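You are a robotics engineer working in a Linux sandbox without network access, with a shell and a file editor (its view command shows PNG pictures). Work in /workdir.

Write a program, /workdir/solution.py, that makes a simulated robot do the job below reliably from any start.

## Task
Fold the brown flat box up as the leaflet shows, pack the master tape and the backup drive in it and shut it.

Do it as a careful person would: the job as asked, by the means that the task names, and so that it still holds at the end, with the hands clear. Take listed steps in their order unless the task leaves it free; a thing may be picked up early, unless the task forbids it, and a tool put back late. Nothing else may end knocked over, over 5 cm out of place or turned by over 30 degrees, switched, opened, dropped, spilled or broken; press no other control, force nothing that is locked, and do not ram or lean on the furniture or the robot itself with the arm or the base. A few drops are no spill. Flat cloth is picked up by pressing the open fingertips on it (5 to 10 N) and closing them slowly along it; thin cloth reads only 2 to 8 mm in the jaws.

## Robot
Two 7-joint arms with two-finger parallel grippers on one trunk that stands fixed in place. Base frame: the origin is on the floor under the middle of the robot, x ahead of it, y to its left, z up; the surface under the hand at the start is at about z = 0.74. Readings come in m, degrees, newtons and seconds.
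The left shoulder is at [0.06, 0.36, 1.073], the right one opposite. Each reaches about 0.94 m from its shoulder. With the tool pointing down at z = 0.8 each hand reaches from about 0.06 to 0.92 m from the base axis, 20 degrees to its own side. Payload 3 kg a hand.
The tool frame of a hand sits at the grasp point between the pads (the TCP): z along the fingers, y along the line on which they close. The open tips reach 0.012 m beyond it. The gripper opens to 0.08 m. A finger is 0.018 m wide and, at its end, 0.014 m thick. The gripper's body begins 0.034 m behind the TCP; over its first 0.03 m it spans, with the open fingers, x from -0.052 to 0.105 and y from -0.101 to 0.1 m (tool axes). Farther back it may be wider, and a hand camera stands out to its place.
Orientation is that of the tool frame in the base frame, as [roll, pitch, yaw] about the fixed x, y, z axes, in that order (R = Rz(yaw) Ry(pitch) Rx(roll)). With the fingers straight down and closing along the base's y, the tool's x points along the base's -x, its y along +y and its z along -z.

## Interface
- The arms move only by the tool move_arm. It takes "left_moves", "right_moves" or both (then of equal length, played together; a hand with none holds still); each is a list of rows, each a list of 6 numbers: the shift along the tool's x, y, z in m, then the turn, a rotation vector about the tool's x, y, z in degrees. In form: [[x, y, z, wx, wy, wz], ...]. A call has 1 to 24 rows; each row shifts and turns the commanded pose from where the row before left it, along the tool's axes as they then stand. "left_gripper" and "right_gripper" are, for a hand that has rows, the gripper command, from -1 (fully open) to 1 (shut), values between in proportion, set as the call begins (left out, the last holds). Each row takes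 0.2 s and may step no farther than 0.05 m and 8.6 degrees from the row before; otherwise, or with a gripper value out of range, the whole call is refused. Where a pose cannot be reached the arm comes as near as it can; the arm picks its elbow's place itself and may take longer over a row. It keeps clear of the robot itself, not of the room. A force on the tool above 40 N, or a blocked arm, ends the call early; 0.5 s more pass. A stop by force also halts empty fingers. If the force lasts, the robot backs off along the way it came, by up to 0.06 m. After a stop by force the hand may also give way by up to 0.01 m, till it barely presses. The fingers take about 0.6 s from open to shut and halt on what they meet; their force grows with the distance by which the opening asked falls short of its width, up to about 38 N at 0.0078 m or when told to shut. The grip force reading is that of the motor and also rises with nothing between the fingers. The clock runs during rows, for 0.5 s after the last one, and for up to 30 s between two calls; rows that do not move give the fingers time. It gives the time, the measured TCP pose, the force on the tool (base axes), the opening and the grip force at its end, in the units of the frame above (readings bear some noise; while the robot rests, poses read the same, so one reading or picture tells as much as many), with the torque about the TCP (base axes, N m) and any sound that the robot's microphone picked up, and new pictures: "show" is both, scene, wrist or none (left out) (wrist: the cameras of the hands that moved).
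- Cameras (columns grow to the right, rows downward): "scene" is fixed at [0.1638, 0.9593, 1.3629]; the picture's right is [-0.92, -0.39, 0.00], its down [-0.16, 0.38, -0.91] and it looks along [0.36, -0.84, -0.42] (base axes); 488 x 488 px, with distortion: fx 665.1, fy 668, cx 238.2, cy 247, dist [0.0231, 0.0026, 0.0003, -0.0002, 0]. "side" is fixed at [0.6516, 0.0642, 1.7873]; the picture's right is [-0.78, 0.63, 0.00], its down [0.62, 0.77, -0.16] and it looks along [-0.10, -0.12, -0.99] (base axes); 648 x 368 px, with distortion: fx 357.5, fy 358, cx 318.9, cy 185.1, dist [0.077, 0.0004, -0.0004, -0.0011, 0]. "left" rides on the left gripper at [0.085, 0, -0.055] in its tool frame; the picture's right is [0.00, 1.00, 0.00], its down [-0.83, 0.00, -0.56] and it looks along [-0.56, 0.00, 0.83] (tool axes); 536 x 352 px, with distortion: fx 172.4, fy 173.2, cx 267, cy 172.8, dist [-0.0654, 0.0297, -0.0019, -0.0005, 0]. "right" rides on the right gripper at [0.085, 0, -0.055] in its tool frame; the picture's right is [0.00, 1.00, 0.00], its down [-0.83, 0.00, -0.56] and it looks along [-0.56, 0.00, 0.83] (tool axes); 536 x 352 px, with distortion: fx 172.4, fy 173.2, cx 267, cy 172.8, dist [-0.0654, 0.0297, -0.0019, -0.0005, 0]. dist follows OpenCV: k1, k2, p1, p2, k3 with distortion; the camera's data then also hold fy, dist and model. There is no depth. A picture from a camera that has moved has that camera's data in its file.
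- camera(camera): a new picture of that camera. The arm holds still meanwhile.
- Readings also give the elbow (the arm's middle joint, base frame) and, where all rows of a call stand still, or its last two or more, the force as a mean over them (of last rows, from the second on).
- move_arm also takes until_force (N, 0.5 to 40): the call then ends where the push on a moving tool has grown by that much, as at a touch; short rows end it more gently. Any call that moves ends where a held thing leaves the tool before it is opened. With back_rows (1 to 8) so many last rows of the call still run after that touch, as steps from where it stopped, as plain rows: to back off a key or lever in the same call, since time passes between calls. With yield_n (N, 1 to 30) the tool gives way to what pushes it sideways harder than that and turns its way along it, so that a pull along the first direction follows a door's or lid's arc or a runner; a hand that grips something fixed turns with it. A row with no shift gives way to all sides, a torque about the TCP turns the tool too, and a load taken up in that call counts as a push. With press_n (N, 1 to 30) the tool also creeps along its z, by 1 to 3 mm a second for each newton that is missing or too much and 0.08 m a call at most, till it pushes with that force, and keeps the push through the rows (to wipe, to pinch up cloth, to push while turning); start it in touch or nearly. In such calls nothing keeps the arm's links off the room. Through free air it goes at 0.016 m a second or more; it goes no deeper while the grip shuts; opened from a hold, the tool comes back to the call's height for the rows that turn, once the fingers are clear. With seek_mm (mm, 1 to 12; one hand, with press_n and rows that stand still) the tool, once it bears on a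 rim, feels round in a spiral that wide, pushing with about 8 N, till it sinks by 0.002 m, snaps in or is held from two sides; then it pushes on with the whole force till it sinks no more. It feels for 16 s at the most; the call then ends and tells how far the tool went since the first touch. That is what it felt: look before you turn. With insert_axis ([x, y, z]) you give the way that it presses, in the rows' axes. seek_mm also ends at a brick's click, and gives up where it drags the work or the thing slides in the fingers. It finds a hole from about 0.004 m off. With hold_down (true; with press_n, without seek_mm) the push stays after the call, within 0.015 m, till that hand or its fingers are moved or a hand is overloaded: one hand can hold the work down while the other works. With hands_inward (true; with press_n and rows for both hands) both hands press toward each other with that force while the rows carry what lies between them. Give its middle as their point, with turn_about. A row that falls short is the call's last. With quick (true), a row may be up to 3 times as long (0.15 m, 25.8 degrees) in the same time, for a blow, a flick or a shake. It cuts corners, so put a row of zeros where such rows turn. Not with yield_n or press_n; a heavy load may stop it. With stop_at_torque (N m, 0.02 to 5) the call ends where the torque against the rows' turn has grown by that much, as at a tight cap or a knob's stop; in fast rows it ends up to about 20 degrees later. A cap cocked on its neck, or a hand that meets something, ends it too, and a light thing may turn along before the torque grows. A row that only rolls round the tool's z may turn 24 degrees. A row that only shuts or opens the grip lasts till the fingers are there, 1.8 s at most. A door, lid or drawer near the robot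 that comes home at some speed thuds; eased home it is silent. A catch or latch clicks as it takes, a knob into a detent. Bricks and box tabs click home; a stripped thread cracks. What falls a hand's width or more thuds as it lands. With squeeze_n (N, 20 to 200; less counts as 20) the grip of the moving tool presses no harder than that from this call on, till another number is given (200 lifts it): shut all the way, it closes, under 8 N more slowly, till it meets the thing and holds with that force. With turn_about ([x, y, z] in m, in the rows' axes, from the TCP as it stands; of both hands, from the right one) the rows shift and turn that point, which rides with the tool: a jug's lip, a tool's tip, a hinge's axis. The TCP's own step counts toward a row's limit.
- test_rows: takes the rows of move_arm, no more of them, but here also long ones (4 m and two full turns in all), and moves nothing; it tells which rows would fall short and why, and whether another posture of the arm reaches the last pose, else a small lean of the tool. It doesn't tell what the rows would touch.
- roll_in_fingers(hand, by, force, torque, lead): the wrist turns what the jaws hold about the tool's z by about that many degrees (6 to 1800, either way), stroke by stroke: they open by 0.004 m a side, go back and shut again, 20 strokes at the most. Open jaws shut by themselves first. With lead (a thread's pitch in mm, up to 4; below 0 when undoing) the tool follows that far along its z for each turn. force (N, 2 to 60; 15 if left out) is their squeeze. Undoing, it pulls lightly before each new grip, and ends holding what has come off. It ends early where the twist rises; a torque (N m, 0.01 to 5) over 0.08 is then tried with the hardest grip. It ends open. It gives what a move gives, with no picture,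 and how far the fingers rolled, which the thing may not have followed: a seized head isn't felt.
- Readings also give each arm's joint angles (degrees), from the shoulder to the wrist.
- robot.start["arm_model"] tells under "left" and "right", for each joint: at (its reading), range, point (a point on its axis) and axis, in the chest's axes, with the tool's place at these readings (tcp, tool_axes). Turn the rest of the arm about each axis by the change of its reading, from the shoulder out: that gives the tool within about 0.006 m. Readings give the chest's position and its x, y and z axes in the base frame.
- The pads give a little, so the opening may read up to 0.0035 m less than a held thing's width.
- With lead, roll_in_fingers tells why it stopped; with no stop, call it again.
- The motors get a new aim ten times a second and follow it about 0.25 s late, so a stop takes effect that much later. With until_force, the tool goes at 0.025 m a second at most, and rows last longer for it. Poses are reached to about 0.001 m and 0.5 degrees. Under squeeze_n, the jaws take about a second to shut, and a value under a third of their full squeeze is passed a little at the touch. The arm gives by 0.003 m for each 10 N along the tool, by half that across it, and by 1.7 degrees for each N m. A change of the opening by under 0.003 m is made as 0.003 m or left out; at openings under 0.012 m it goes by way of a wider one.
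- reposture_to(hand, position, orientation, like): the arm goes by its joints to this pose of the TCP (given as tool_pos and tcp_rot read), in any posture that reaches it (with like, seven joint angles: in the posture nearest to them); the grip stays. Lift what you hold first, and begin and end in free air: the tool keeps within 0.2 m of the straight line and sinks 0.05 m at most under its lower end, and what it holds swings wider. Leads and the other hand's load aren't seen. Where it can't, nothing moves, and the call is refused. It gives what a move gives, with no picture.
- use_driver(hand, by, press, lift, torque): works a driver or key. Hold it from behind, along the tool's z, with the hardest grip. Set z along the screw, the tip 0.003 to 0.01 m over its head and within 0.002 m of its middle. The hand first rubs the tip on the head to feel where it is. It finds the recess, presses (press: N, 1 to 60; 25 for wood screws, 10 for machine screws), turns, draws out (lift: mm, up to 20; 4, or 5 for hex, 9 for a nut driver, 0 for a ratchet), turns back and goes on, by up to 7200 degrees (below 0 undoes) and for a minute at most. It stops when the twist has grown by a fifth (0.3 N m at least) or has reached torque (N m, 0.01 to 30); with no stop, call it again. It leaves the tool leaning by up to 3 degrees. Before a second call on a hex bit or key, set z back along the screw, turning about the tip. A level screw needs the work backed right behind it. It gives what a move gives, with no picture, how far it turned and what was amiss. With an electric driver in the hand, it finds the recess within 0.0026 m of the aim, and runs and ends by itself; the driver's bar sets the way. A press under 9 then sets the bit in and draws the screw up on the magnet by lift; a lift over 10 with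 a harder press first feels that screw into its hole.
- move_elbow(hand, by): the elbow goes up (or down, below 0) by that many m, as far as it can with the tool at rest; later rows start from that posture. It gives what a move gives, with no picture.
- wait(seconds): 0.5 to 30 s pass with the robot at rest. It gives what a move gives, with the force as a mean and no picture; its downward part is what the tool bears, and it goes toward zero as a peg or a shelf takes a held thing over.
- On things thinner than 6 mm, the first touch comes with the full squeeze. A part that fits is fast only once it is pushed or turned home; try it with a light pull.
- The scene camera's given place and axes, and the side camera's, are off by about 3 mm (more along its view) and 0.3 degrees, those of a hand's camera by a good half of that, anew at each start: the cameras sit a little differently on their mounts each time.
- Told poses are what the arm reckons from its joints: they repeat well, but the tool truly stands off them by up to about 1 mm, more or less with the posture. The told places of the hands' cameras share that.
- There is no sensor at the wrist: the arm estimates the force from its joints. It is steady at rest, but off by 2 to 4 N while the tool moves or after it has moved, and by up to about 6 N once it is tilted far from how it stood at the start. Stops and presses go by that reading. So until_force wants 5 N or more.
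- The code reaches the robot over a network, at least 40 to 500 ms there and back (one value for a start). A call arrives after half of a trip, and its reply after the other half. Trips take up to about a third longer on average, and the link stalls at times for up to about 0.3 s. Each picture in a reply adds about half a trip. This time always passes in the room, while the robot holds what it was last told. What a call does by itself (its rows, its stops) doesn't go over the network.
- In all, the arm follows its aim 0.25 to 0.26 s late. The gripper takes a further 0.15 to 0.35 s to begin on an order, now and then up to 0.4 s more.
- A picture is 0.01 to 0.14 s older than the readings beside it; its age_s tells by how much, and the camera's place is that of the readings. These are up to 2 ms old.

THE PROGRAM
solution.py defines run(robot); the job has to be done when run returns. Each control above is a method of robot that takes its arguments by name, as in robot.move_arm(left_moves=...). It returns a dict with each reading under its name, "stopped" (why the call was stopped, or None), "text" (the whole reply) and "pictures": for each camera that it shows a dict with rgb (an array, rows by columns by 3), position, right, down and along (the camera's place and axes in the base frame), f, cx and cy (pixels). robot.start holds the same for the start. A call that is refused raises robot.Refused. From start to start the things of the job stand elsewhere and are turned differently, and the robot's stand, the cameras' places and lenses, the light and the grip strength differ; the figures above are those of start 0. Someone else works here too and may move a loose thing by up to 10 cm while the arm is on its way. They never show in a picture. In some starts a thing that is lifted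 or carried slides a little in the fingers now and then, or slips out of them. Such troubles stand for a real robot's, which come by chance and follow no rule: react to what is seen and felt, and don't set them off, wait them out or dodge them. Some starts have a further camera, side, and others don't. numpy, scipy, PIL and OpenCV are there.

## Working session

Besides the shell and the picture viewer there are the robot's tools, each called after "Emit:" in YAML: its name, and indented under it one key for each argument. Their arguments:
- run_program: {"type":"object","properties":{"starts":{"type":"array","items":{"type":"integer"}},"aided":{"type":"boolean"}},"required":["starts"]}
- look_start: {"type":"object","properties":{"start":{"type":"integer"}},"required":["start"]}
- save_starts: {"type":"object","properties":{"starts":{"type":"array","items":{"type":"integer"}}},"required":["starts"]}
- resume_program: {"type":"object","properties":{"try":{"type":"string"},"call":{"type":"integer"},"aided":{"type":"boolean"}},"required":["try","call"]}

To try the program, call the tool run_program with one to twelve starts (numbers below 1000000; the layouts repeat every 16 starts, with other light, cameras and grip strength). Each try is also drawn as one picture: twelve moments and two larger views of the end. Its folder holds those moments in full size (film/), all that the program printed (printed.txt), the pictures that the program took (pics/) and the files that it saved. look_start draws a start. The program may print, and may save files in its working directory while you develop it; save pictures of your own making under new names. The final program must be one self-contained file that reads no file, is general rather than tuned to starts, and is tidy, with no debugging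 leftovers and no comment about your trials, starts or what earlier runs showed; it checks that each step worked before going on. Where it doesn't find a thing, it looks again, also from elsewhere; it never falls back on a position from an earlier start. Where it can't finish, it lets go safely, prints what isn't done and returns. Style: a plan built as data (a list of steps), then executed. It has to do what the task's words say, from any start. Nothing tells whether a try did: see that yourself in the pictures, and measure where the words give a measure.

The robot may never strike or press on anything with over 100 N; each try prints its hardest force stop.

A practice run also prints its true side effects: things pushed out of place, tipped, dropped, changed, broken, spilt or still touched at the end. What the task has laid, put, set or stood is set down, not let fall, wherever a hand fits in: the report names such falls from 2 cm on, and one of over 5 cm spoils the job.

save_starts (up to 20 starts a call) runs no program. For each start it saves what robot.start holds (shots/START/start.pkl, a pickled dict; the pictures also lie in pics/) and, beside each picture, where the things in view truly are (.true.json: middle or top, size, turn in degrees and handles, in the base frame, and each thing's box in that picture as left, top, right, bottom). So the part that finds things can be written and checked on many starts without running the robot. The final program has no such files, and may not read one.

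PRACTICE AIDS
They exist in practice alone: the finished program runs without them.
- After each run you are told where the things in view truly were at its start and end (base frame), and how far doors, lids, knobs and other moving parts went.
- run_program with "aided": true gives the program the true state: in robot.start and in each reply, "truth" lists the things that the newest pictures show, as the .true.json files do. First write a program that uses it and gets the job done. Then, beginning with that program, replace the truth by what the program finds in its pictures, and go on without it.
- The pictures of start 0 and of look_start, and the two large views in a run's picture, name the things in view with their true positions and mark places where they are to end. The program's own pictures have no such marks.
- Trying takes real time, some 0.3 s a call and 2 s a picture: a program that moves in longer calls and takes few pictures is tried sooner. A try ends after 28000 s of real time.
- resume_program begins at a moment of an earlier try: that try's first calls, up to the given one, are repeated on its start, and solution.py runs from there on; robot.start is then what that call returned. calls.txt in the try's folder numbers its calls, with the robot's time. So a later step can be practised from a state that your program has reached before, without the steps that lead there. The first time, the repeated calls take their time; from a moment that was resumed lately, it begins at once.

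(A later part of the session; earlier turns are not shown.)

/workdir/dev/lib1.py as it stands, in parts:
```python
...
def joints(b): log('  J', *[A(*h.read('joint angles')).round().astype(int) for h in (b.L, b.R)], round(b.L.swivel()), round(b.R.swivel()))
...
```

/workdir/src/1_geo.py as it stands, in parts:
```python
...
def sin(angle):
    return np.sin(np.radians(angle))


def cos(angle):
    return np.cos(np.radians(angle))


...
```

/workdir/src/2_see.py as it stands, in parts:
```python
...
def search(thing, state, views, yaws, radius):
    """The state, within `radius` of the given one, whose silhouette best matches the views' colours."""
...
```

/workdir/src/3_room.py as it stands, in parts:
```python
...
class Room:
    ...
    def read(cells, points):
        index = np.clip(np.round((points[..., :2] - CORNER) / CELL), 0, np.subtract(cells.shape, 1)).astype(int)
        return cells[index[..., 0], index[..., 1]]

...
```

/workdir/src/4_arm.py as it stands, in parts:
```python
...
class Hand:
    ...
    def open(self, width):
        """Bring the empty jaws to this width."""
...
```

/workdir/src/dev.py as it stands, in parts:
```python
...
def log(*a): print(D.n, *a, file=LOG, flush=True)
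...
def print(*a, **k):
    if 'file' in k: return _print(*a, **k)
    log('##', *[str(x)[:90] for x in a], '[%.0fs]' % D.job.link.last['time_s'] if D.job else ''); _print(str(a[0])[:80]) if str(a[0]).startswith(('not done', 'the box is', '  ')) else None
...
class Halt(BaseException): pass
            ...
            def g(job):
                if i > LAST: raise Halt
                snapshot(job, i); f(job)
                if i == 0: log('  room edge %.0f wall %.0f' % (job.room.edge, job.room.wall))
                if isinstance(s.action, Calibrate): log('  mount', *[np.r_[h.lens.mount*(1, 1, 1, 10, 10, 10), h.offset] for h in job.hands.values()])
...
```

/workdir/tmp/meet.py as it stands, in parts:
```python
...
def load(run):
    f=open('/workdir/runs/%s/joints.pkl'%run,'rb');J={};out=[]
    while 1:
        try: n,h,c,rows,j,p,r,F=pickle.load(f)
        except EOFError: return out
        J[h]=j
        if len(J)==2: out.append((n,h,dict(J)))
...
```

```bash
cd /workdir/src; cat 2_see.py; cat dev.py; cat mk.py
```

```text
# ------------------------------------------------------------------------------------------ seeing

CELL = 4  # the table is mapped in cells of this size, from this corner on
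CORNER = vec(100, -1000)
GRID = np.stack(np.meshgrid(np.arange(100, 1150, CELL), np.arange(-1000, 800, CELL), indexing='ij'), -1)
CONTRAST = vec(2.5, 2.5, 0.8)  # hue counts for more than brightness, which shadows change


def grid_at(z):
    return np.dstack([GRID, np.full(GRID.shape[:2], z)])


def fill_hull(image, points, value=1):
    hull = cv2.convexHull(np.round(np.clip(points, -9999, 9999) * 16).astype(np.int32))
    cv2.fillConvexPoly(image, hull, value, shift=4)


class Lens:
    """What is learnt about a hand's camera: how it sits on its mount and how it shows the table."""

    def __init__(self):
        self.mount = np.zeros(6)  # a shift and a turn, in the camera's axes
        self.table_colour = None

    def colours(self, rgb):
        red, green, blue = np.log(cv2.GaussianBlur(rgb.astype(np.float32), (0, 0), 0.7) + 3).transpose(2, 0, 1)
        image = np.dstack([red - green, blue - green, (red + green) / 2])
        if self.table_colour is None:
            pixels = image.reshape(-1, 3)
            greenness = -pixels[:, :2].sum(1)
            colour = np.median(pixels[greenness > np.percentile(greenness, 85)], 0)
            for _ in range(4):
                colour = np.median(pixels[np.linalg.norm(pixels[:, :2] - colour[:2], axis=1) < 0.08], 0)
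            self.table_colour = colour
        return image - self.table_colour


class View:
    """One picture of a hand's camera. Pixels that show the hand itself are blanked."""

    def __init__(self, picture, lens, tool, opening):
        self.picture, self.lens, self.f = picture, lens, picture['f']
        self.image = lens.colours(np.asarray(picture['rgb']))
        hand = np.zeros(self.image.shape[:2], np.uint8)
        for side in (-1, 1):
            finger = [(x, side * (opening / 2 + y), z) for x in (-12, 12)
                      for y, z in ((-2, 14), (17, 14), (-2, -12), (42, -35), (8, -35))]
            fill_hull(hand, self.pixels(tool.p + finger @ tool.axes.T))
        hand[int(self.pixels(tool.p + tool.axes @ (22, 0, -33))[1]):] = 1
        smooth = cv2.GaussianBlur(self.image, (0, 0), 0.8)
        self.kinds = np.linalg.norm(smooth[:, :, None, :2] - COLOURS[:, :2], axis=3).argmin(2)
        self.blank = hand > 0
        speck = abs(smooth[..., 2] - cv2.medianBlur(smooth[..., 2].copy(), 5)) > 0.06
        self.bare = (np.linalg.norm(smooth[..., :2], axis=2) < 0.09) & ~speck & ~self.blank
        self.image[self.blank] = np.nan

    def camera(self, mount=None):
        mount = self.lens.mount if mount is None else mount
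        axes = np.array([self.picture[key] for key in ('right', 'down', 'along')]).T
        return self.picture['position'] + axes @ mount[:3], axes @ rotation(mount[3:])

    def pixels(self, points):
        eye, axes = self.camera()
        x, y, z = np.moveaxis((points - eye) @ axes, -1, 0)
        x, y = (np.clip(v / np.maximum(z, 1e-3), -9, 9) for v in (x, y))
        k1, k2, p1, p2, k3 = self.picture.get('dist', [0] * 5)
        r = x * x + y * y
        scale = 1 + r * (k1 + r * (k2 + r * k3))
        u = self.picture['cx'] + self.f * (x * scale + 2 * p1 * x * y + p2 * (r + 2 * x * x))
        v = self.picture['cy'] + self.picture.get('fy', self.f) * (y * scale + p1 * (r + 2 * y * y) + 2 * p2 * x * y)
        return np.where(((z > 0) & (r < 9))[..., None], np.stack([u, v], -1), -99).astype(np.float32)

    def sample(self, image, points):
        return cv2.remap(image, self.pixels(points), None, cv2.INTER_LINEAR, borderValue=(np.nan,) * 4)

    def likeness(self, shows, points):
        """How much the picture speaks for a thing at each point, from 0 to 1; NaN where it isn't seen."""
        return self.sample(np.where(self.blank, np.nan, shows[self.kinds]).astype(np.float32), points)


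# Edges that a view should show: which rim points, the ray to the edge that was found near each, the
# direction across it, how far off it lay in pixels, how strong it is and how much it counts.
Edges = namedtuple('Edges', 'which rays across offset strength weight')


def find_edges(thing, state, view, panels, window, ground):
    """Look for the edges of these panels within `window` pixels of where the state puts them."""
    which = np.flatnonzero(panels[thing.owner])
    points, tangents = thing.rim(state, which)
    eye, axes = view.camera()
    rays, distance = unit(points - eye), np.linalg.norm(points - eye, axis=1)
    across = unit(np.cross(tangents, rays))
    length = np.linalg.norm(view.pixels(points + 3 * tangents) - view.pixels(points - 3 * tangents), axis=1)
    near, before = thing.cast(state, eye, rays - across * 0.7 / view.f, ground)
    far, after = thing.cast(state, eye, rays + across * 0.7 / view.f, ground)
    change = (after - before) * CONTRAST
    size = np.linalg.norm(change, axis=1)
    offsets = np.arange(-window - 1, window + 1.1, 0.5)
    profile = view.sample(view.image, eye + rays[:, None] + across[:, None] * offsets[:, None] / view.f)
    slope = np.einsum('nsk,nk->ns', profile[:, 4:] - profile[:, :-4], change * CONTRAST)
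    slope, offsets = slope / np.maximum(size, 0.5)[:, None] ** 2, offsets[2:-2]
    shown = (size > 0.2) & (np.minimum(near, far) > distance - 4) & np.isfinite(slope[:, len(offsets) // 2])
    slope = np.nan_to_num(slope[shown])
    best = (slope * np.exp(-0.5 * (offsets / window) ** 2)).argmax(1)
    peak = np.maximum(slope, 1e-6) ** 3 * (abs(offsets - offsets[best, None]) < 1.6)
    offset = peak @ offsets / peak.sum(1)
    rays = rays[shown] + across[shown] * offset[:, None] / view.f
    across = unit(across[shown] - rays * (offset / view.f)[:, None])
    strength = np.clip(slope[np.arange(len(best)), best] / 0.4, 0, 1)
    weight = np.minimum(size / 0.6, 1) ** 2 * np.minimum(length / 5, 1)
    return Edges(which[shown], rays @ axes, across @ axes, offset, strength, weight[shown])


def fit(thing, state, views, spread, panels, windows, ground=TABLE, lens=None):
    """Move the keys of `spread` (and the mount of `lens`) until the edges of `panels` match the views."""
    keys = list(spread)
    start = vec(*[state[key] for key in keys], *(lens.mount if lens else ()))
    sigma = vec(*spread.values(), *((2, 2, 2, 0.2, 0.2, 0.2) if lens else ()))
    least = vec(*[0 if key in PANELS and 'ear' not in key else -np.inf for key in keys], *[-np.inf] * 6 * bool(lens))
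    values = start.copy()

    def misses(values, found):
        trial, mount = {**state, **dict(zip(keys, values))}, values[len(keys):] if lens else None
        out = []
        for view, edges in zip(views, found):
            eye, axes = view.camera(mount)
            rays = unit(thing.rim(trial, edges.which)[0] - eye) @ axes
            out.append((rays * edges.across).sum(1) * view.f)
        return np.concatenate(out)

    for window in windows:
        found = [find_edges(thing, state, view, panels, window, ground) for view in views]
        trust = np.concatenate([edges.weight * edges.strength ** 2 for edges in found])
        miss = misses(values, found)
        jacobian = np.array([misses(values + step, found) - miss for step in np.eye(len(values)) * 0.01]).T / 0.01
        step = np.zeros(len(values))
        for scale in (window, window / 2, window / 4, max(window / 8, 0.5)):
            weight = 0.4 * trust / (1 + ((miss + jacobian @ step) / scale) ** 2)
            step = -np.linalg.solve((jacobian.T * weight) @ jacobian + np.diag(sigma ** -2),
                                    (jacobian.T * weight) @ miss + (values - start) / sigma ** 2)
        values = np.maximum(values + step, least)
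        state = {**state, **dict(zip(keys, values))}
        if lens:
            lens.mount = values[len(keys):].copy()
    return state


def support(thing, state, views, panels, ground=TABLE):
    """How much edge the views bear out, and how much they should show."""
    found = [find_edges(thing, state, view, panels, 2, ground) for view in views]
    return vec(sum(edges.weight @ (edges.strength * np.exp(-(edges.offset / 2) ** 2)) for edges in found),
               sum(edges.weight.sum() for edges in found))


def search(thing, state, views, yaws, radius):
    """The state, within `radius` of the given one, whose silhouette best matches the views' colours."""
    half = int(max(np.linalg.norm(c[:, :2], axis=1).max() for c in thing.corners) / CELL) + 8
    plane, here = state['z'] + thing.thickness, vec(state['x'], state['y'])
    maps = [np.nan_to_num(view.likeness(thing.shows, grid_at(plane)) - 0.4) for view in views]
    best, top = state, -np.inf
    for yaw in yaws:
        score, hulls = 0, thing.hulls({**state, 'yaw': yaw})
        for view, seen in zip(views, maps):
            eye, shape = view.camera()[0], np.zeros((2 * half + 1,) * 2, np.uint8)
            for hull in hulls:
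                shadow = eye + (hull - eye) * ((eye[2] - plane) / np.maximum(eye[2] - hull[:, 2:], 20))
                fill_hull(shape, (shadow[:, 1::-1] - here[::-1]) / CELL + half)
            ring = cv2.dilate(shape, np.ones((7, 7), np.uint8)) - shape
            score = score + cv2.filter2D(seen, -1, shape / (shape.sum() + 1) - ring / (ring.sum() + 1))
        score[np.linalg.norm(GRID - here, axis=2) > radius] = -np.inf
        if score.max() > top:
            top, (x, y) = score.max(), GRID.reshape(-1, 2)[score.argmax()]
            best = {**state, 'x': x, 'y': y, 'yaw': yaw}
    return best


def recognise(thing, views, creases=None, radius=120, turn=24, ground=TABLE):
    """The state that the views show, and the share of its edges that they bear out.

    `creases` gives the range of each crease whose angle is in doubt.
    """
    creases, state = creases or {}, thing.state
    loose = thing.hanging_on(creases)
    everything = np.ones_like(loose)
    calibrated = all(view.lens.mount.any() for view in views)
    place = {'x': 10, 'y': 10, 'yaw': 5, **({} if calibrated else {'z': 2})}

    def best(states, panels):
        return max(states, key=lambda s: support(thing, s, views, panels, ground) @ (1, -0.3))

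    starts = [state, search(thing, state, views, state['yaw'] + np.arange(-turn, turn + 1, 6), radius)]
    state = best([fit(thing, s, views, place, ~loose, (10, 6, 3, 2), ground) for s in starts], ~loose)
    if creases:
        bent = {name: 5 for name in thing.names[1:] if abs(state[name]) > 5}
        angles = {**{name: 8 for name in bent if loose[thing.names.index(name)]}, **dict.fromkeys(creases, 20)}
        tries = itertools.product(*[np.linspace(a, b, 2 + int((b - a) / 14)) for a, b in creases.values()])
        state = best([fit(thing, {**state, **dict(zip(creases, t))}, views, angles, loose, (7, 4, 2), ground)
                      for t in tries], everything)
        state = fit(thing, state, views, {**place, **bent, **angles}, everything, (4, 3, 2), ground)
    borne_out, expected = support(thing, state, views, everything, ground)
    return {**state, 'z': thing.state['z']}, borne_out / max(expected, 12 + len(thing.points) / 60)



# ======================================================================== practice hooks
import pickle, time, traceback
np.set_printoptions(precision=1, suppress=True, linewidth=220)
LOG = open('log.txt', 'w'); JOINTS = open('joints.pkl', 'wb'); D = type('D', (), dict(n=0, truth={}, job=None, looks=[], t0=time.time()))
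def log(*a): print(D.n, *a, file=LOG, flush=True)
_print = print
def print(*a, **k):
    if 'file' in k: return _print(*a, **k)
    log('##', *[str(x)[:90] for x in a], '[%.0fs]' % D.job.link.last['time_s'] if D.job else ''); _print(str(a[0])[:80]) if str(a[0]).startswith(('not done', 'the box is', '  ')) else None
ABBR = {'right side':'RS','left side':'LS','right back ear':'RBE','left back ear':'LBE','right front ear':'RFE','left front ear':'LFE','back wall':'BW','lid':'LID','flap':'LF','right wing':'RW','left wing':'LW','front wall':'FW','wall top':'WT','inner wall':'IW'}
def truth_of(ts):
    o = {}
    for t in ts:
        n = t['name']
        if n == 'brown flat box' or n in GOODS:
            o.setdefault('box' if n[1] == 'r' else n, {}).update(x=t['centre'][0]*1000, y=t['centre'][1]*1000, yaw=t['yaw'], tilt=t['tilt'], cz=t['centre'][2]*1000)
        elif 'now' in t:
            k = n[15:].replace('lid wing', 'wing').replace('lid flap', 'flap')
            if k in ABBR: o.setdefault('box', {})[k] = t['now']
    return o
_call = Link.call
def call(self, control, **kw):
    D.n += 1
    try: r = _call(self, control, **kw)
    except Trouble as e: log('  REFUSED', str(e)[:200]); raise
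    if control == 'camera':
        for k, v in truth_of(r.get('truth', [])).items(): D.truth.setdefault(k, {}).update(v)
    if r.get('stopped') and 'until_force' not in kw: log('  STOP', r['stopped'][8:150])
    for l in r['text'].split('\n'):
        if 'heard' in l: log('  SND', l[:80])
    if control == 'move_arm' and ('short' in r['text'] or 'reach' in r['text']): log('  TXT', [l for l in r['text'].split('\n') if 'short' in l or 'reach' in l][0][:200])
    if control != 'camera':
        for n in SIDE:
            if n+'_moves' in kw or kw.get('hand') == n: pickle.dump((D.n, n, control, kw.get(n+'_moves', kw.get('like')), r[n+'_joint angles'], r[n+'_tool_pos'], r[n+'_tcp_rot'], r[n+'_force']), JOINTS); JOINTS.flush()
    if control == 'reposture_to' and VERBOSE: log('  fly', kw['hand'], vec(*kw['position'])*1000, vec(*r[kw['hand']+'_joint angles']).round(), vec(*r[kw['hand']+'_elbow'])*1000)
    if control == 'move_arm':
        y = r['right_elbow'][1]*1000
        if D.job and D.job.room and y < D.job.room.wall+95: log('  ELBOW', y)
    return r
Link.call = call
_init = Job.__init__
def init(self, robot):
    if 'arm_model' not in robot.start: robot.start['arm_model'] = AM['arm_model']
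    _init(self, robot); D.job = self
Job.__init__ = init
_rec = recognise
def recognise(thing, views, creases=None, radius=120, turn=24, ground=TABLE):
    t0 = time.time(); s, q = _rec(thing, views, creases, radius, turn, ground); T = dict(D.truth.get(thing.name, {})); o = []
    if 'x' in T:
        dy = wrap(s['yaw']-T['yaw']) if thing.name == 'box' else wrap(2*(s['yaw']-T['yaw']))/2
        o += ['err', vec(s['x']-T['x'], s['y']-T['y'], dy), 't%g' % T['tilt'] if T['tilt'] else '']
    o += ['%s %.0f/%.0f' % (ABBR[k], s[k], T.get(k, -99)) for k in ABBR if k in s and (k in (creases or {}) or abs(s[k]-T.get(k, s[k])) > 7)]
    log('  see', thing.name[:6], len(views), vec(s['x'], s['y'], wrap(s['yaw'])).round(), 'q%.2f' % q, *o, '%.1fs' % (time.time()-t0) if time.time()-t0 > 4 else '')
    if SAVE:
        pickle.dump(dict(n=D.n, name=thing.name, state=dict(thing.state), creases=creases, radius=radius, turn=turn, ground=ground, truth=T, got=s, q=q,
                         views=[(v.raw, v.lens.mount.copy(), v.lens.table_colour) for v in views]), open('look_%04d_%s.pkl' % (D.n, thing.name[:3]), 'wb'))
    if CHEAT and 'x' in T and len(views) == 1:
        s = {**s, **{k: v for k, v in T.items() if k in s and k != 'yaw'}, 'yaw': s['yaw']-dy}; q = 1
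    return s, q
_vinit = View.__init__
def vinit(self, picture, lens, tool, opening):
    _vinit(self, picture, lens, tool, opening)
    self.raw = ({**picture, 'rgb': cv2.imencode('.png', np.asarray(picture['rgb']))[1]}, tuple(tool), opening)
View.__init__ = vinit
_itin = Job.itinerary
def itinerary(self, needs):
    s = _itin(self, needs); near = self.box.place
    if not np.array_equal(s[0], near): log('  place', near, self.room.margins(needs[0], near[None])[0].round(), '->', *['%d:%d,%d,%d' % (i, *p) for i, p in enumerate(s) if i == 0 or (p != s[i-1]).any()], 'min', min(self.room.margins(n, p[None]).min() for n, p in zip(needs, s)).round())
    return s
Job.itinerary = itinerary
def st(h, tag='', at=TIP):
    p = D.job.box.frame.local(h.pose); log('  ', tag, h.name[0], p.p+p.axes@at, 'F', D.job.box.frame.axes.T@h.reading('force'), 'w%.1f' % h.opening)
def peek(h, tag='', keys=None):
    h.link.call('camera', camera=h.name); T = D.truth['box']
    log('  peek', tag, '%d %d %g' % (T['x'], T['y'], T['yaw']), *['%s=%.0f' % (ABBR[k], T[k]) for k in ABBR if k in T and (ABBR[k] in keys if keys else abs(T[k]) > .5)])
def snapshot(job, index):
    pickle.dump(dict(n=D.n, index=index, box=job.box.state, goods={k: t.state for k, t in job.goods.items()}, offset={k: h.offset for k, h in job.hands.items()}, lane=np.packbits(job.lane) if job.lane is not False else None,
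                     room=job.room and dict(edge=job.room.edge, wall=job.room.wall, shoulders=job.room.shoulders, fixed_low=np.packbits(job.room.fixed_low), fixed_tall=np.packbits(job.room.fixed_tall)),
                     lens={k: (h.lens.mount, h.lens.table_colour) for k, h in job.hands.items()}, aim={k: tuple(h.aim) for k, h in job.hands.items()}, AM=job.link.robot.start.get('arm_model')), open('snap_%04d.pkl' % D.n, 'wb'))
def restore(job, S):
    un = lambda b: np.unpackbits(b)[:GRID[..., 0].size].reshape(GRID.shape[:2]) > 0
    job.box.state = S['box']; D.n = S['n']
    for k, s in S['goods'].items(): job.goods[k].state = s
    job.goods = {k: t for k, t in job.goods.items() if k in S['goods']}
    if S['lane'] is not None: job.lane = un(S['lane'])
    job.room = Room.__new__(Room); job.room.__dict__.update(S['room']); job.room.fixed_low = un(S['room']['fixed_low']); job.room.fixed_tall = un(S['room']['fixed_tall']); job.room.mind()
    for k, h in job.hands.items(): h.lens.mount, h.lens.table_colour = S['lens'][k]; h.aim = Pose(*S['aim'][k]); h.offset = S['offset'][k]; h.aim = h.aim if CALL == S['n'] else h.pose
    D.n = CALL
_needs_of = needs_of
def needs_of(steps, box):
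    if len(steps) < 23: snapshot(D.job, min(LAST+1, 23)-len(steps))
    return _needs_of(steps, box)
class Halt(BaseException): pass
def run(robot):
    global AM
    S = pickle.loads(RESUME) if RESUME else None
    if S: AM = {'arm_model': S['AM']}
    job, plan = Job(robot), make_plan(); first = 0
    if S: restore(job, S); first = S['index'] + (CALL != S['n'])
    for i, s in enumerate(plan):
        def wrapd(s=s, i=i, f=s.action.run):
            def g(job):
                if i > LAST: raise Halt
                snapshot(job, i); f(job)
                if i == 0: log('  room edge %.0f wall %.0f' % (job.room.edge, job.room.wall))
                if isinstance(s.action, Calibrate): log('  mount', *[np.r_[h.lens.mount*(1, 1, 1, 10, 10, 10), h.offset] for h in job.hands.values()])
            return g
        s.action.run = wrapd()
        def chk(job, s=s, f=s.action.check):
            f(job)
            if not s.action.done(job): log('  -> NOT OK')
        s.action.check = chk
        if i < first: s.action.done = lambda job: True
    if NOFIX:
        def lg(self): raise Halt
        Job.let_go = lg
    try:
        left = execute(job, plan[:LAST+1]); snapshot(job, LAST+1-len(left))
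        if LAST >= len(plan)-1 or left: job.let_go()
        print('not done: '+left[0].title if left else 'the box is done')
    except Halt: log('halt')
    except Exception: log(traceback.format_exc()[-700:]); _print('crash')
    log('real %.0fs' % (time.time()-D.t0))
#!/usr/bin/env python3
# mk.py [final] [KEY=VALUE ...]
import sys,glob,py_compile,os
os.chdir('/workdir/src'); open('../solution.py','w').write('raise SystemError("build failed")'); src=''.join(open(f).read() for f in sorted(glob.glob('[1-9]_*.py')))
if 'final' not in sys.argv:
    o=dict(CHEAT='0',SAVE='1',VERBOSE='0',LAST='99',NOFIX='0',RESUME='None',EXTRA=None); o.update(a.split('=',1) for a in sys.argv[1:])
    if o['RESUME']!='None':
        r,c=o['RESUME'].split(':'); o['CALL']=c; o['RESUME']=repr(open(max(f for f in glob.glob('/workdir/runs/%s/snap_*.pkl'%r) if int(f[-8:-4])<=int(c)),'rb').read())
    ex=o.pop('EXTRA'); src+='\n'+''.join(f'{k} = {v}\n' for k,v in o.items())+open('dev.py').read()+(open(ex).read() if ex else '')
open('../solution.py','w').write(src); py_compile.compile('../solution.py',doraise=True); print(len(src.split('\n')),'lines')
```

```bash
cd /workdir; cat L S; R=116 S=172 ./L 580 | head -90
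```

```text
#!/bin/bash
# L [from-call] : newest log(s)
r=$(ls runs | tail -1 | cut -c1-3); for d in runs/${R:-$r}_start${S:-*}; do echo "== $d"; awk -v a=${1:-0} '$1+0>=a || $1 !~ /^[0-9]+$/' $d/log.txt | sed 's/  */ /g; s/\[ /[/g; s/\. / /g; s/\.\]/]/g' | cut -c1-${W:-170} | grep -E "${G:-.}"; done
#!/bin/bash
# S: troubles in the newest run
W=${W:-125} ./L | awk '/^==/{print; n=0; m=0; next} /## [a-z].*\[/ && !/## (the|a finger|not)/{t=$0; sub(/ \[.*/,"",t)} /see /{s=$0} /STOP/{x=$0; sub(/: the force on the tool passed its limit at/,"",x); sub(/\(the readings.*/,"",x); print "  " t " | " x; q=1; next} /NOT OK/{if(!q) print "  " t " | NOT OK " s; q=0; next} /## (the|a finger|not)/ && !/hand stopped|box is done/{if(m++<5) print "  " t " | " $0; q=1} /TXT|REFUSED|ELBOW|Trace|Error/{if(n++<3) print "  " $0}'
== runs/116_start172
583 see backup 1 [453 -84 25] q0.87 err [1.4 1 0 ] 
583 ## shut the lid [1130s]
583 place [435.3 -57.8 -64.1] [20 -71 86 -50] -> 0:508,-32,-45 min 9.0
588 see box 1 [438 -58 -64] q0.81 err [1.8 0.8 -0.1] LID 23/16 LW 99/91 WT 89/80 
601 see box 1 [507 -34 -45] q0.83 err [0.4 0.2 0.1] LID 23/16 LW 99/91 WT 89/80 
602 see box 1 [507 -34 -45] q0.83 err [0.4 0.2 0.1] LID 23/16 LW 99/91 WT 89/80 
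608 see box 1 [509 -31 -45] q0.87 err [2.1 2.5 -0.1] LID 23/16 LW 99/91 WT 89/80 
625 see box 1 [507 -34 -45] q0.80 err [-0.2 -0.3 -0.3] BW 52/51 LID 123/46 LF 57/43 LW 99/91 WT 89/80 
625 -> NOT OK
625 ## shut the lid [1225s]
627 see box 1 [507 -34 -45] q0.79 err [0.3 0.1 0.1] LID 123/46 LF 57/43 LW 99/91 WT 89/80 
630 see box 1 [510 -32 -45] q0.75 err [2.6 2.2 -0.3] LID 123/46 LF 57/43 LW 99/91 WT 89/80 
646 see box 1 [508 -34 -46] q0.82 err [0 -0.5 -0.6] BW 54/52 LID 121/50 LF 57/36 LW 99/91 WT 90/80 
646 -> NOT OK
646 ## shut the lid [1270s]
647 see box 1 [508 -34 -45] q0.81 err [0.3 -0.3 -0.5] LID 121/50 LF 57/36 LW 99/91 WT 90/80 
650 see box 1 [511 -33 -45] q0.76 err [2.5 1.5 -0.4] LID 121/50 LF 57/36 LW 99/91 WT 90/80 IW 92/99 
666 see box 1 [509 -36 -46] q0.82 err [0.5 -0.8 0.1] BW 54/52 LID 121/50 LF 57/37 LW 98/91 WT 90/80 IW 92/99 
666 -> NOT OK
666 ## shut the lid [1315s]
667 see box 1 [510 -36 -46] q0.83 err [0.7 -0.8 0.2] LID 121/50 LF 57/37 LW 98/91 WT 90/80 IW 92/99 
670 see box 1 [512 -34 -46] q0.75 err [3.3 0.9 0.1] LID 121/50 LF 57/37 LW 98/91 WT 90/80 IW 92/99 
686 see box 1 [509 -36 -46] q0.83 err [0.1 -0.3 0 ] BW 55/52 LID 120/52 LF 57/28 LW 98/91 WT 91/80 IW 92/99 
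686 -> NOT OK
686 ## shut the lid [1360s]
688 see box 1 [510 -36 -46] q0.82 err [0.7 -0.2 0 ] LID 120/52 LF 57/28 LW 98/91 WT 91/80 IW 92/99 
691 see box 1 [512 -35 -46] q0.77 err [3 0.9 -0 ] LID 120/52 LF 57/28 LW 98/91 WT 91/80 IW 92/99 
707 see box 1 [511 -38 -46] q0.83 err [0.9 -0.2 -0.2] RS 97/90 BW 55/52 LID 120/52 LF 57/20 LW 98/91 WT 91/80 IW 92/99 
707 -> NOT OK
707 ## shut the lid [1405s]
708 see box 1 [511 -38 -46] q0.83 err [0.6 -0.1 -0.3] RS 97/90 LID 120/52 LF 57/20 LW 98/91 WT 91/80 IW 92/99 
711 see box 1 [513 -37 -47] q0.76 err [3.5 1.1 -0.5] RS 97/90 LID 120/52 LF 57/20 LW 98/91 WT 91/79 IW 92/100 
727 see box 1 [511 -40 -47] q0.83 err [0.1 -0.7 -0.7] RS 97/90 BW 55/52 LID 121/53 LF 57/22 LW 98/91 WT 92/79 IW 92/100 
727 -> NOT OK
727 ## shut the lid [1449s]
729 see box 1 [511 -39 -47] q0.83 err [-0 -0.4 -0.7] RS 97/90 LID 121/53 LF 57/22 LW 98/91 WT 92/79 IW 92/100 
732 see box 1 [514 -38 -47] q0.75 err [2.8 1 -0.7] RS 97/90 LID 121/53 LF 57/22 LW 98/91 WT 92/79 IW 92/100 
748 see box 1 [512 -40 -47] q0.83 err [0.2 0.1 0.2] RS 98/90 BW 55/52 LID 120/53 LF 57/14 WT 93/79 IW 92/100 
748 -> NOT OK
748 ## shut the lid [1494s]
749 see box 1 [512 -40 -47] q0.83 err [-0.1 -0.2 0 ] RS 98/90 LID 120/53 LF 57/14 WT 93/79 IW 92/100 
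752 see box 1 [514 -39 -47] q0.76 err [1.9 1 -0.2] RS 98/90 LID 120/53 LF 57/14 WT 93/79 IW 92/100 
768 see box 1 [512 -41 -48] q0.84 err [0.4 -0.4 -0.7] RS 99/90 BW 55/52 LID 122/53 LF 57/12 WT 93/79 IW 92/100 
768 -> NOT OK
770 ## not done: shut the lid [1544s]
770 real 2038s
```

```bash
cd /workdir/tmp; python replay.py ../runs/116_start172/look_0625_box.pkl 2>&1 | tail -5; ls ../runs/116_start172/pics | tail -30
```

```text
ns/116_start172/look_0625_box.pkl q0.80 [-0.2 -0.3 -0.3] back wall 52/51  lid 123/46 was q0.80
728_left.json
728_left.png
732_right.json
732_right.png
748_left.json
748_left.png
750_left.json
750_left.png
753_right.json
753_right.png
770_left.json
770_left.png
771_left.json
771_left.png
774_right.json
774_right.png
790_left.json
790_left.png
792_left.json
792_left.png
795_right.json
795_right.png
812_left.json
812_left.png
813_left.json
813_left.png
816_right.json
816_right.png
832_left.json
832_left.png
```

View /workdir/tmp/a.png

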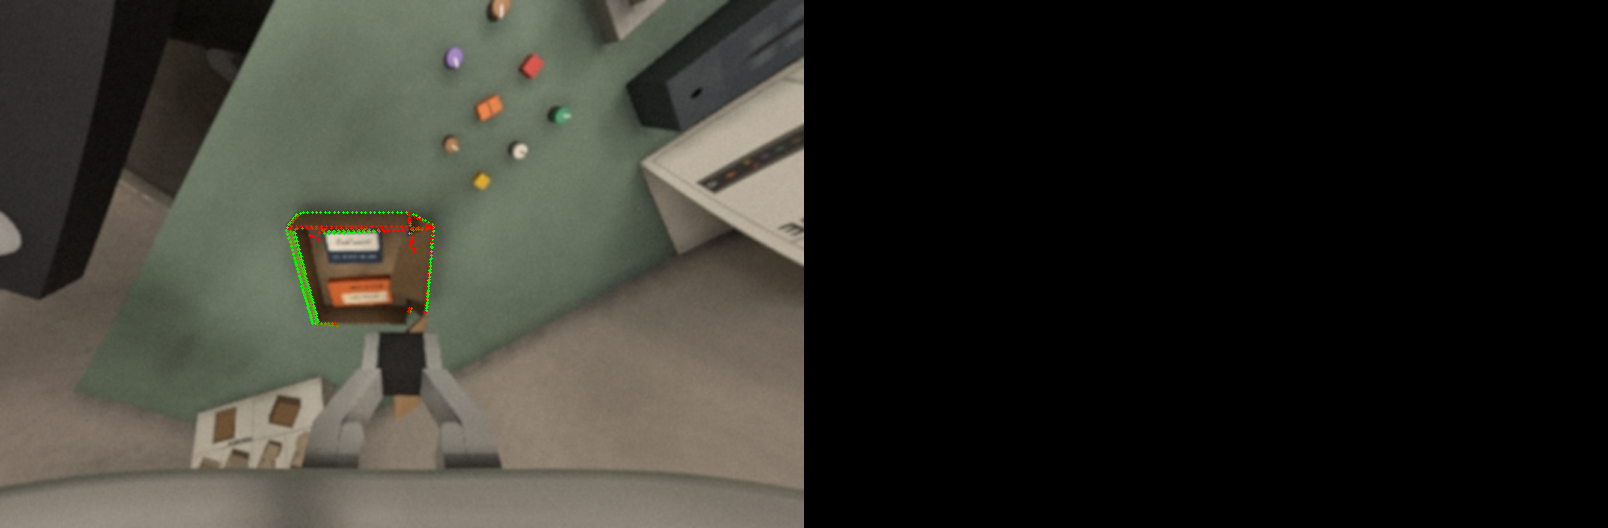

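```bash
cd /workdir; ls runs/116_start172 | grep -v -E 'look_|snap_' ; ls runs/116_start172/film; grep -n -A45 -m1 '^ *6[0-9][0-9]' runs/116_start172/calls.txt | cut -c1-160 | head -5; cat tmp/jt.py
```

```text
calls.txt
film
film.png
joints.pkl
log.txt
pics
printed.txt
solution.py
00_0s.png
01_52s.png
02_90s.png
03_151s.png
04_237s.png
05_372s.png
06_512s.png
07_705s.png
08_869s.png
09_1071s.png
10_1253s.png
11_1544s.png
600:600 1173.6 s move_arm
601-601 1173.6 s camera
602-602 1174.2 s camera
603-603 1176.8 s reposture_to
604-604 1182.2 s reposture_to
import pickle,sys,numpy as np
np.set_printoptions(precision=1,suppress=True,linewidth=200)
f=open('/workdir/runs/%s/joints.pkl'%sys.argv[1],'rb'); a,b=int(sys.argv[2]),int(sys.argv[3])
while 1:
    try: n,h,c,rows,j,p,r,F=pickle.load(f)
    except EOFError: break
    if a<=n<=b: print(n,h[0],c[:4],len(rows) if rows else '',np.round(j).astype(int),(np.array(p)*1000-(0,0,740)).round(1),np.round(r).astype(int),np.array(F))
```

```bash
cd /workdir; python tmp/jt.py 116_start172 602 626; echo; ls runs | grep ^116; for s in 165 160 163; do echo $s; R=116 S=$s G='shut the lid' ./L; done
```

```text
603 r repo 7 [ -4 -38  37 156  55  37 -52] [ 420.  -121.5  330.8] [ 177   30 -136] [0.9 0.1 0.1]
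604 r repo 7 [ -59   35   74  149 -141   15   97] [ 419.4 -121.6  130.8] [-180   38 -135] [ 0.4 -0.3 -1.3]
605 l move 2 [ -8 -20  38 135  14  61 -24] [446.  116.2 330.1] [-180    0  135] [-1.4  1.4 -0.3]
606 l repo 7 [ -14   35   37   76    5   87 -116] [681.8 139.4 330.3] [-180   28   45] [-3.7  1.   0.7]
607 l move 3 [ -14   39   36   84    4   76 -118] [682.  139.3 240.3] [-180   28   45] [-5.1 -0.9 -1.1]
609 r move 2 [ -59   35   74  149 -141   15   97] [ 419.5 -121.8  130.8] [-180   38 -135] [-0.8  0.8 -1.5]
610 r move 4 [ -48   58   59  143 -150   29   89] [ 434.5 -105.2   34. ] [-180   38 -135] [-0.6  0.3 -1.1]
611 r move 3 [ -46   59   59  141 -148   29   88] [443.1 -97.1  34.2] [-180   38 -135] [-0.4 -0.6 -0.6]
612 l move 10 [  -9   59   30   84   -2   58 -123] [684.3 141.2  20.4] [-180   28   45] [-3.5  1.8  1.3]
613 l move 8 [  -6   52   32   99    1   47 -117] [607.   63.9  20. ] [-180   28   45] [-0.4  2.  -0.6]
614 l move 21 [ 30  38   4 112 -31  30 -75] [576.5  31.9  36.2] [180 -14  45] [ 1.3  6.8 14. ]
615 r move 7 [ -52   51   65  146 -144   25   89] [ 431.  -109.5   76.6] [-180   38 -135] [ 0.   0.6 -1.1]
616 r move 14 [ -46   54   62  140 -142   26   87] [454.4 -86.3  66.4] [ 180   38 -135] [-3.2 -2.5 -2.8]
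617 l move 5 [ 34  38   0 112 -35  31 -71] [577.3  32.5  35.1] [180 -18  45] [ 0.1  3.9 17. ]
618 r move 9 [ -56   49   67  149 -144   24   89] [ 420.9 -119.5   85. ] [-180   38 -135] [-1.1  0.6 -0.9]
619 l move 5 [ 40  39  -6 111 -42  32 -62] [578.4  34.5  29.2] [180 -25  45] [-2.4 -0.5  8.7]
620 l move 10 [ 15  40  15 110 -19  33 -93] [593.6  50.7  37.7] [-180    0   45] [-0.1 -0.7 -0.7]
621 r move 2 [ -52   28   67  148 -114    7   76] [ 421.2 -118.9  131.3] [ 177   29 -137] [-0.8  1.2 -0.6]
622 r repo 7 [ -25  -43   13  155   10   68 -109] [ 380.1 -419.5  342.6] [-180    0  -90] [-0.6 -0.1 -0.6]
623 l move 3 [ 11  29  20 112 -14  42 -96] [593.5  50.9 131.2] [-180    0   45] [-2.4 -1.4  0.4]
624 l repo 7 [ -9 -15  40 140  12  51 -22] [447.4 116.6 272.2] [-180    0  135] [-1.7 -1.8  0.8]
626 l move 1 [ -9 -15  41 140  12  51 -22] [445.9 114.3 272.3] [-180    0  135] [-1.  -0.6  0.8]

116_start160
116_start161
116_start162
116_start163
116_start164
116_start165
116_start166
116_start167
116_start169
116_start170
116_start171
116_start172
165
== runs/116_start165
541 ## shut the lid [1007s]
569 ## shut the lid [1068s]
160
== runs/116_start160
527 ## shut the lid [1049s]
163
== runs/116_start163
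540 ## shut the lid [1100s]
```

View /workdir/runs/116_start172/film/10_1253s.png

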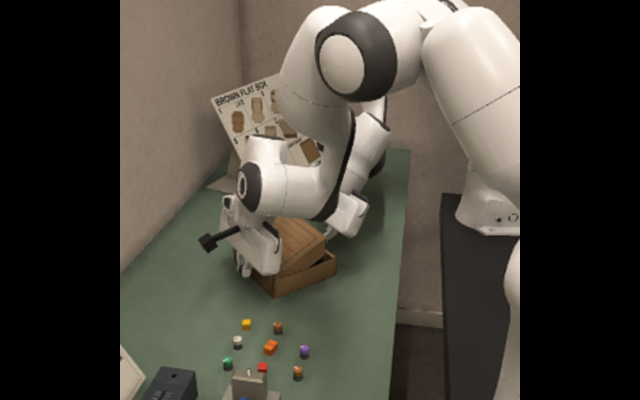

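```bash
cd /workdir; cat > tmp/shut.py <<'E'
import pickle,sys,re,glob,numpy as np
np.set_printoptions(precision=1,suppress=True,linewidth=220)
for d in sorted(sum([glob.glob('/workdir/runs/%s_start*'%r) for r in sys.argv[1:]],[])):
    L=open(d+'/log.txt').read().split('\n'); I=[i for i,l in enumerate(L) if '## shut the lid' in l]
    f=open(d+'/joints.pkl','rb'); J=[]
    while 1:
        try: J.append(pickle.load(f))
        except EOFError: break
    for k,i in enumerate(I[:2]):
        j=I[k+1] if k+1<len(I) else len(L); S=[l for l in L[i:j] if 'see box' in l]
        fin=[q for q,l in enumerate(S) if ' LID ' in l and ' BW ' in l and q>1]
        if not fin: continue
        fin=fin[-1]
        a,b=int(S[fin-1].split()[0]),int(S[fin].split()[0])
        def err(l):
            e=np.array(re.search(r'err \[(.*?)\]',l).group(1).split(),float); y=np.radians(float(re.findall(r'\[(.*?)\]',l)[0].split()[2]))
            return np.array([e[0]*np.cos(y)+e[1]*np.sin(y),-e[0]*np.sin(y)+e[1]*np.cos(y)]),np.degrees(y)
        (eR,y),(eL,_)=err(S[fin-1]),err(S[fin-2])
        R=np.array([[np.cos(np.radians(y)),np.sin(np.radians(y)),0],[-np.sin(np.radians(y)),np.cos(np.radians(y)),0],[0,0,1]])
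        F=[(R@np.array(x[7]))[1:] for x in J if a<=x[0]<=b and x[1]=='left' and x[2]=='move_arm' and x[5][2]<0.79]
        G=[(R@np.array(x[7]))[1:] for x in J if a<=x[0]<=b and x[1]=='right' and x[2]=='move_arm' and len(x[3])==14]
        print(d[-7:],'y%d'%y,'eL',eL,'eR',eR,'F',*[f.round().astype(int) for f in F[-4:-1]],'R',*[g.round().astype(int) for g in G],' '.join(re.findall(r'(?:BW|LID|LF) \d+/\d+',S[fin])))
E
python tmp/shut.py 114 116 | sed 's/  */ /g; s/\[ /[/g'
```

```text
tart129 y-50 eL [2.1 -0.3] eR [1. 1.9] F [5 3] [5 7] [1 8] R [-3 2] BW 87/89 LID 95/92
tart131 y-40 eL [2. 0.4] eR [0.4 2.2] F [3 8] [5 12] [0 8] R [-4 0] BW 88/90 LID 95/92
tart136 y-50 eL [0.4 0.6] eR [-0.6 3.1] F [3 8] [2 8] [-1 8] R [-4 2] BW 87/89 LID 94/92 LF 59/88
tart137 y-40 eL [0.9 -0.4] eR [-0.2 3.2] F [3 8] [4 14] [2 9] R [-4 1] BW 88/90 LID 95/92
tart140 y-45 eL [0.9 0.2] eR [0.1 3.6] F [4 8] [2 11] [-1 10] R [-5 2] BW 88/90 LID 95/92
tart141 y-50 eL [-0.3 -0.1] eR [-0.4 3.4] F [3 6] [4 8] [2 8] R [-7 2] BW 87/90 LID 94/91
tart142 y-45 eL [1.2 -1.2] eR [-0.2 1.9] F [-1 9] [4 11] [-1 11] R [-6 1] BW 88/90 LID 94/91 LF 58/89
tart143 y-59 eL [1. -0.] eR [1.2 3.7] F [4 5] [4 8] [-1 3] R [-5 -3] BW 88/90 LID 94/91 LF 61/89
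tart147 y-35 eL [2.6 -0.9] eR [0.7 4.1] F [3 6] [4 10] [0 10] R [-4 1] BW 86/89 LID 95/92
tart148 y-50 eL [0.6 0.5] eR [-0.1 3.5] F [3 8] [4 10] [-1 10] R [-7 3] BW 86/88 LID 95/93
tart153 y-40 eL [0.6 -0.7] eR [0. 2.6] F [2 5] [4 10] [0 8] R [-3 2] BW 88/90 LID 95/92
tart160 y-58 eL [0.3 -0.2] eR [-0. 3.6] F [5 15] [3 9] [0 6] R [-3 1] BW 87/89 LID 96/94 LF 57/86
tart161 y-50 eL [0.7 -1.1] eR [0.7 3. ] F [5 5] [3 11] [1 8] R [-3 1] BW 85/88 LID 97/93
tart162 y-59 eL [-0.6 -0.9] eR [-0.4 3.3] F [4 8] [4 9] [0 7] R [-3 1] BW 85/89 LID 96/92
tart163 y-34 eL [1.9 -0.5] eR [0.9 3. ] F [6 10] [5 10] [3 10] R [-4 3] BW 87/89 LID 94/91 LF 60/88
tart164 y-50 eL [2.8 -0. ] eR [1.7 4.2] F [3 9] [4 10] [0 9] R [-5 0] BW 87/90 LID 96/92
tart165 y-59 eL [1.4 -1.3] eR [1.2 3.2] F [6 7] [6 11] [3 23] R [-5 1] BW 48/50 LID 48/46
tart165 y-59 eL [2.2 -2.4] eR [1.2 2.4] F [7 9] [6 13] [2 8] R [-6 2] BW 91/88 LID 89/93 LF 60/87
tart167 y-59 eL [-0.6 -0.2] eR [-2.3 1.3] F [5 8] [2 10] [-1 7] R [-3 1] BW 85/88 LID 96/93 LF 58/87
tart169 y-35 eL [1.3 -0.6] eR [1.1 3.5] F [4 7] [4 10] [3 5] R [-4 2] BW 87/89 LID 95/92
tart170 y-50 eL [1. -0.9] eR [-0.1 2.5] F [2 7] [1 11] [-1 6] R [-5 1] BW 88/87 LID 94/95 LF 56/85
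tart171 y-59 eL [0.7 -2. ] eR [0.7 1.1] F [0 3] [4 7] [0 10] R [-6 1] BW 89/89 LID 94/93 LF 58/87
tart172 y-45 eL [0.1 0.4] eR [-0.3 3.3] F [6 14] [3 17] [-2 9] R [-4 -3] BW 52/51 LID 123/46 LF 57/43
tart172 y-45 eL [0.1 0.3] eR [0.3 3.4] F [6 11] [3 16] [-4 8] R [-3 -4] BW 54/52 LID 121/50 LF 57/36
```

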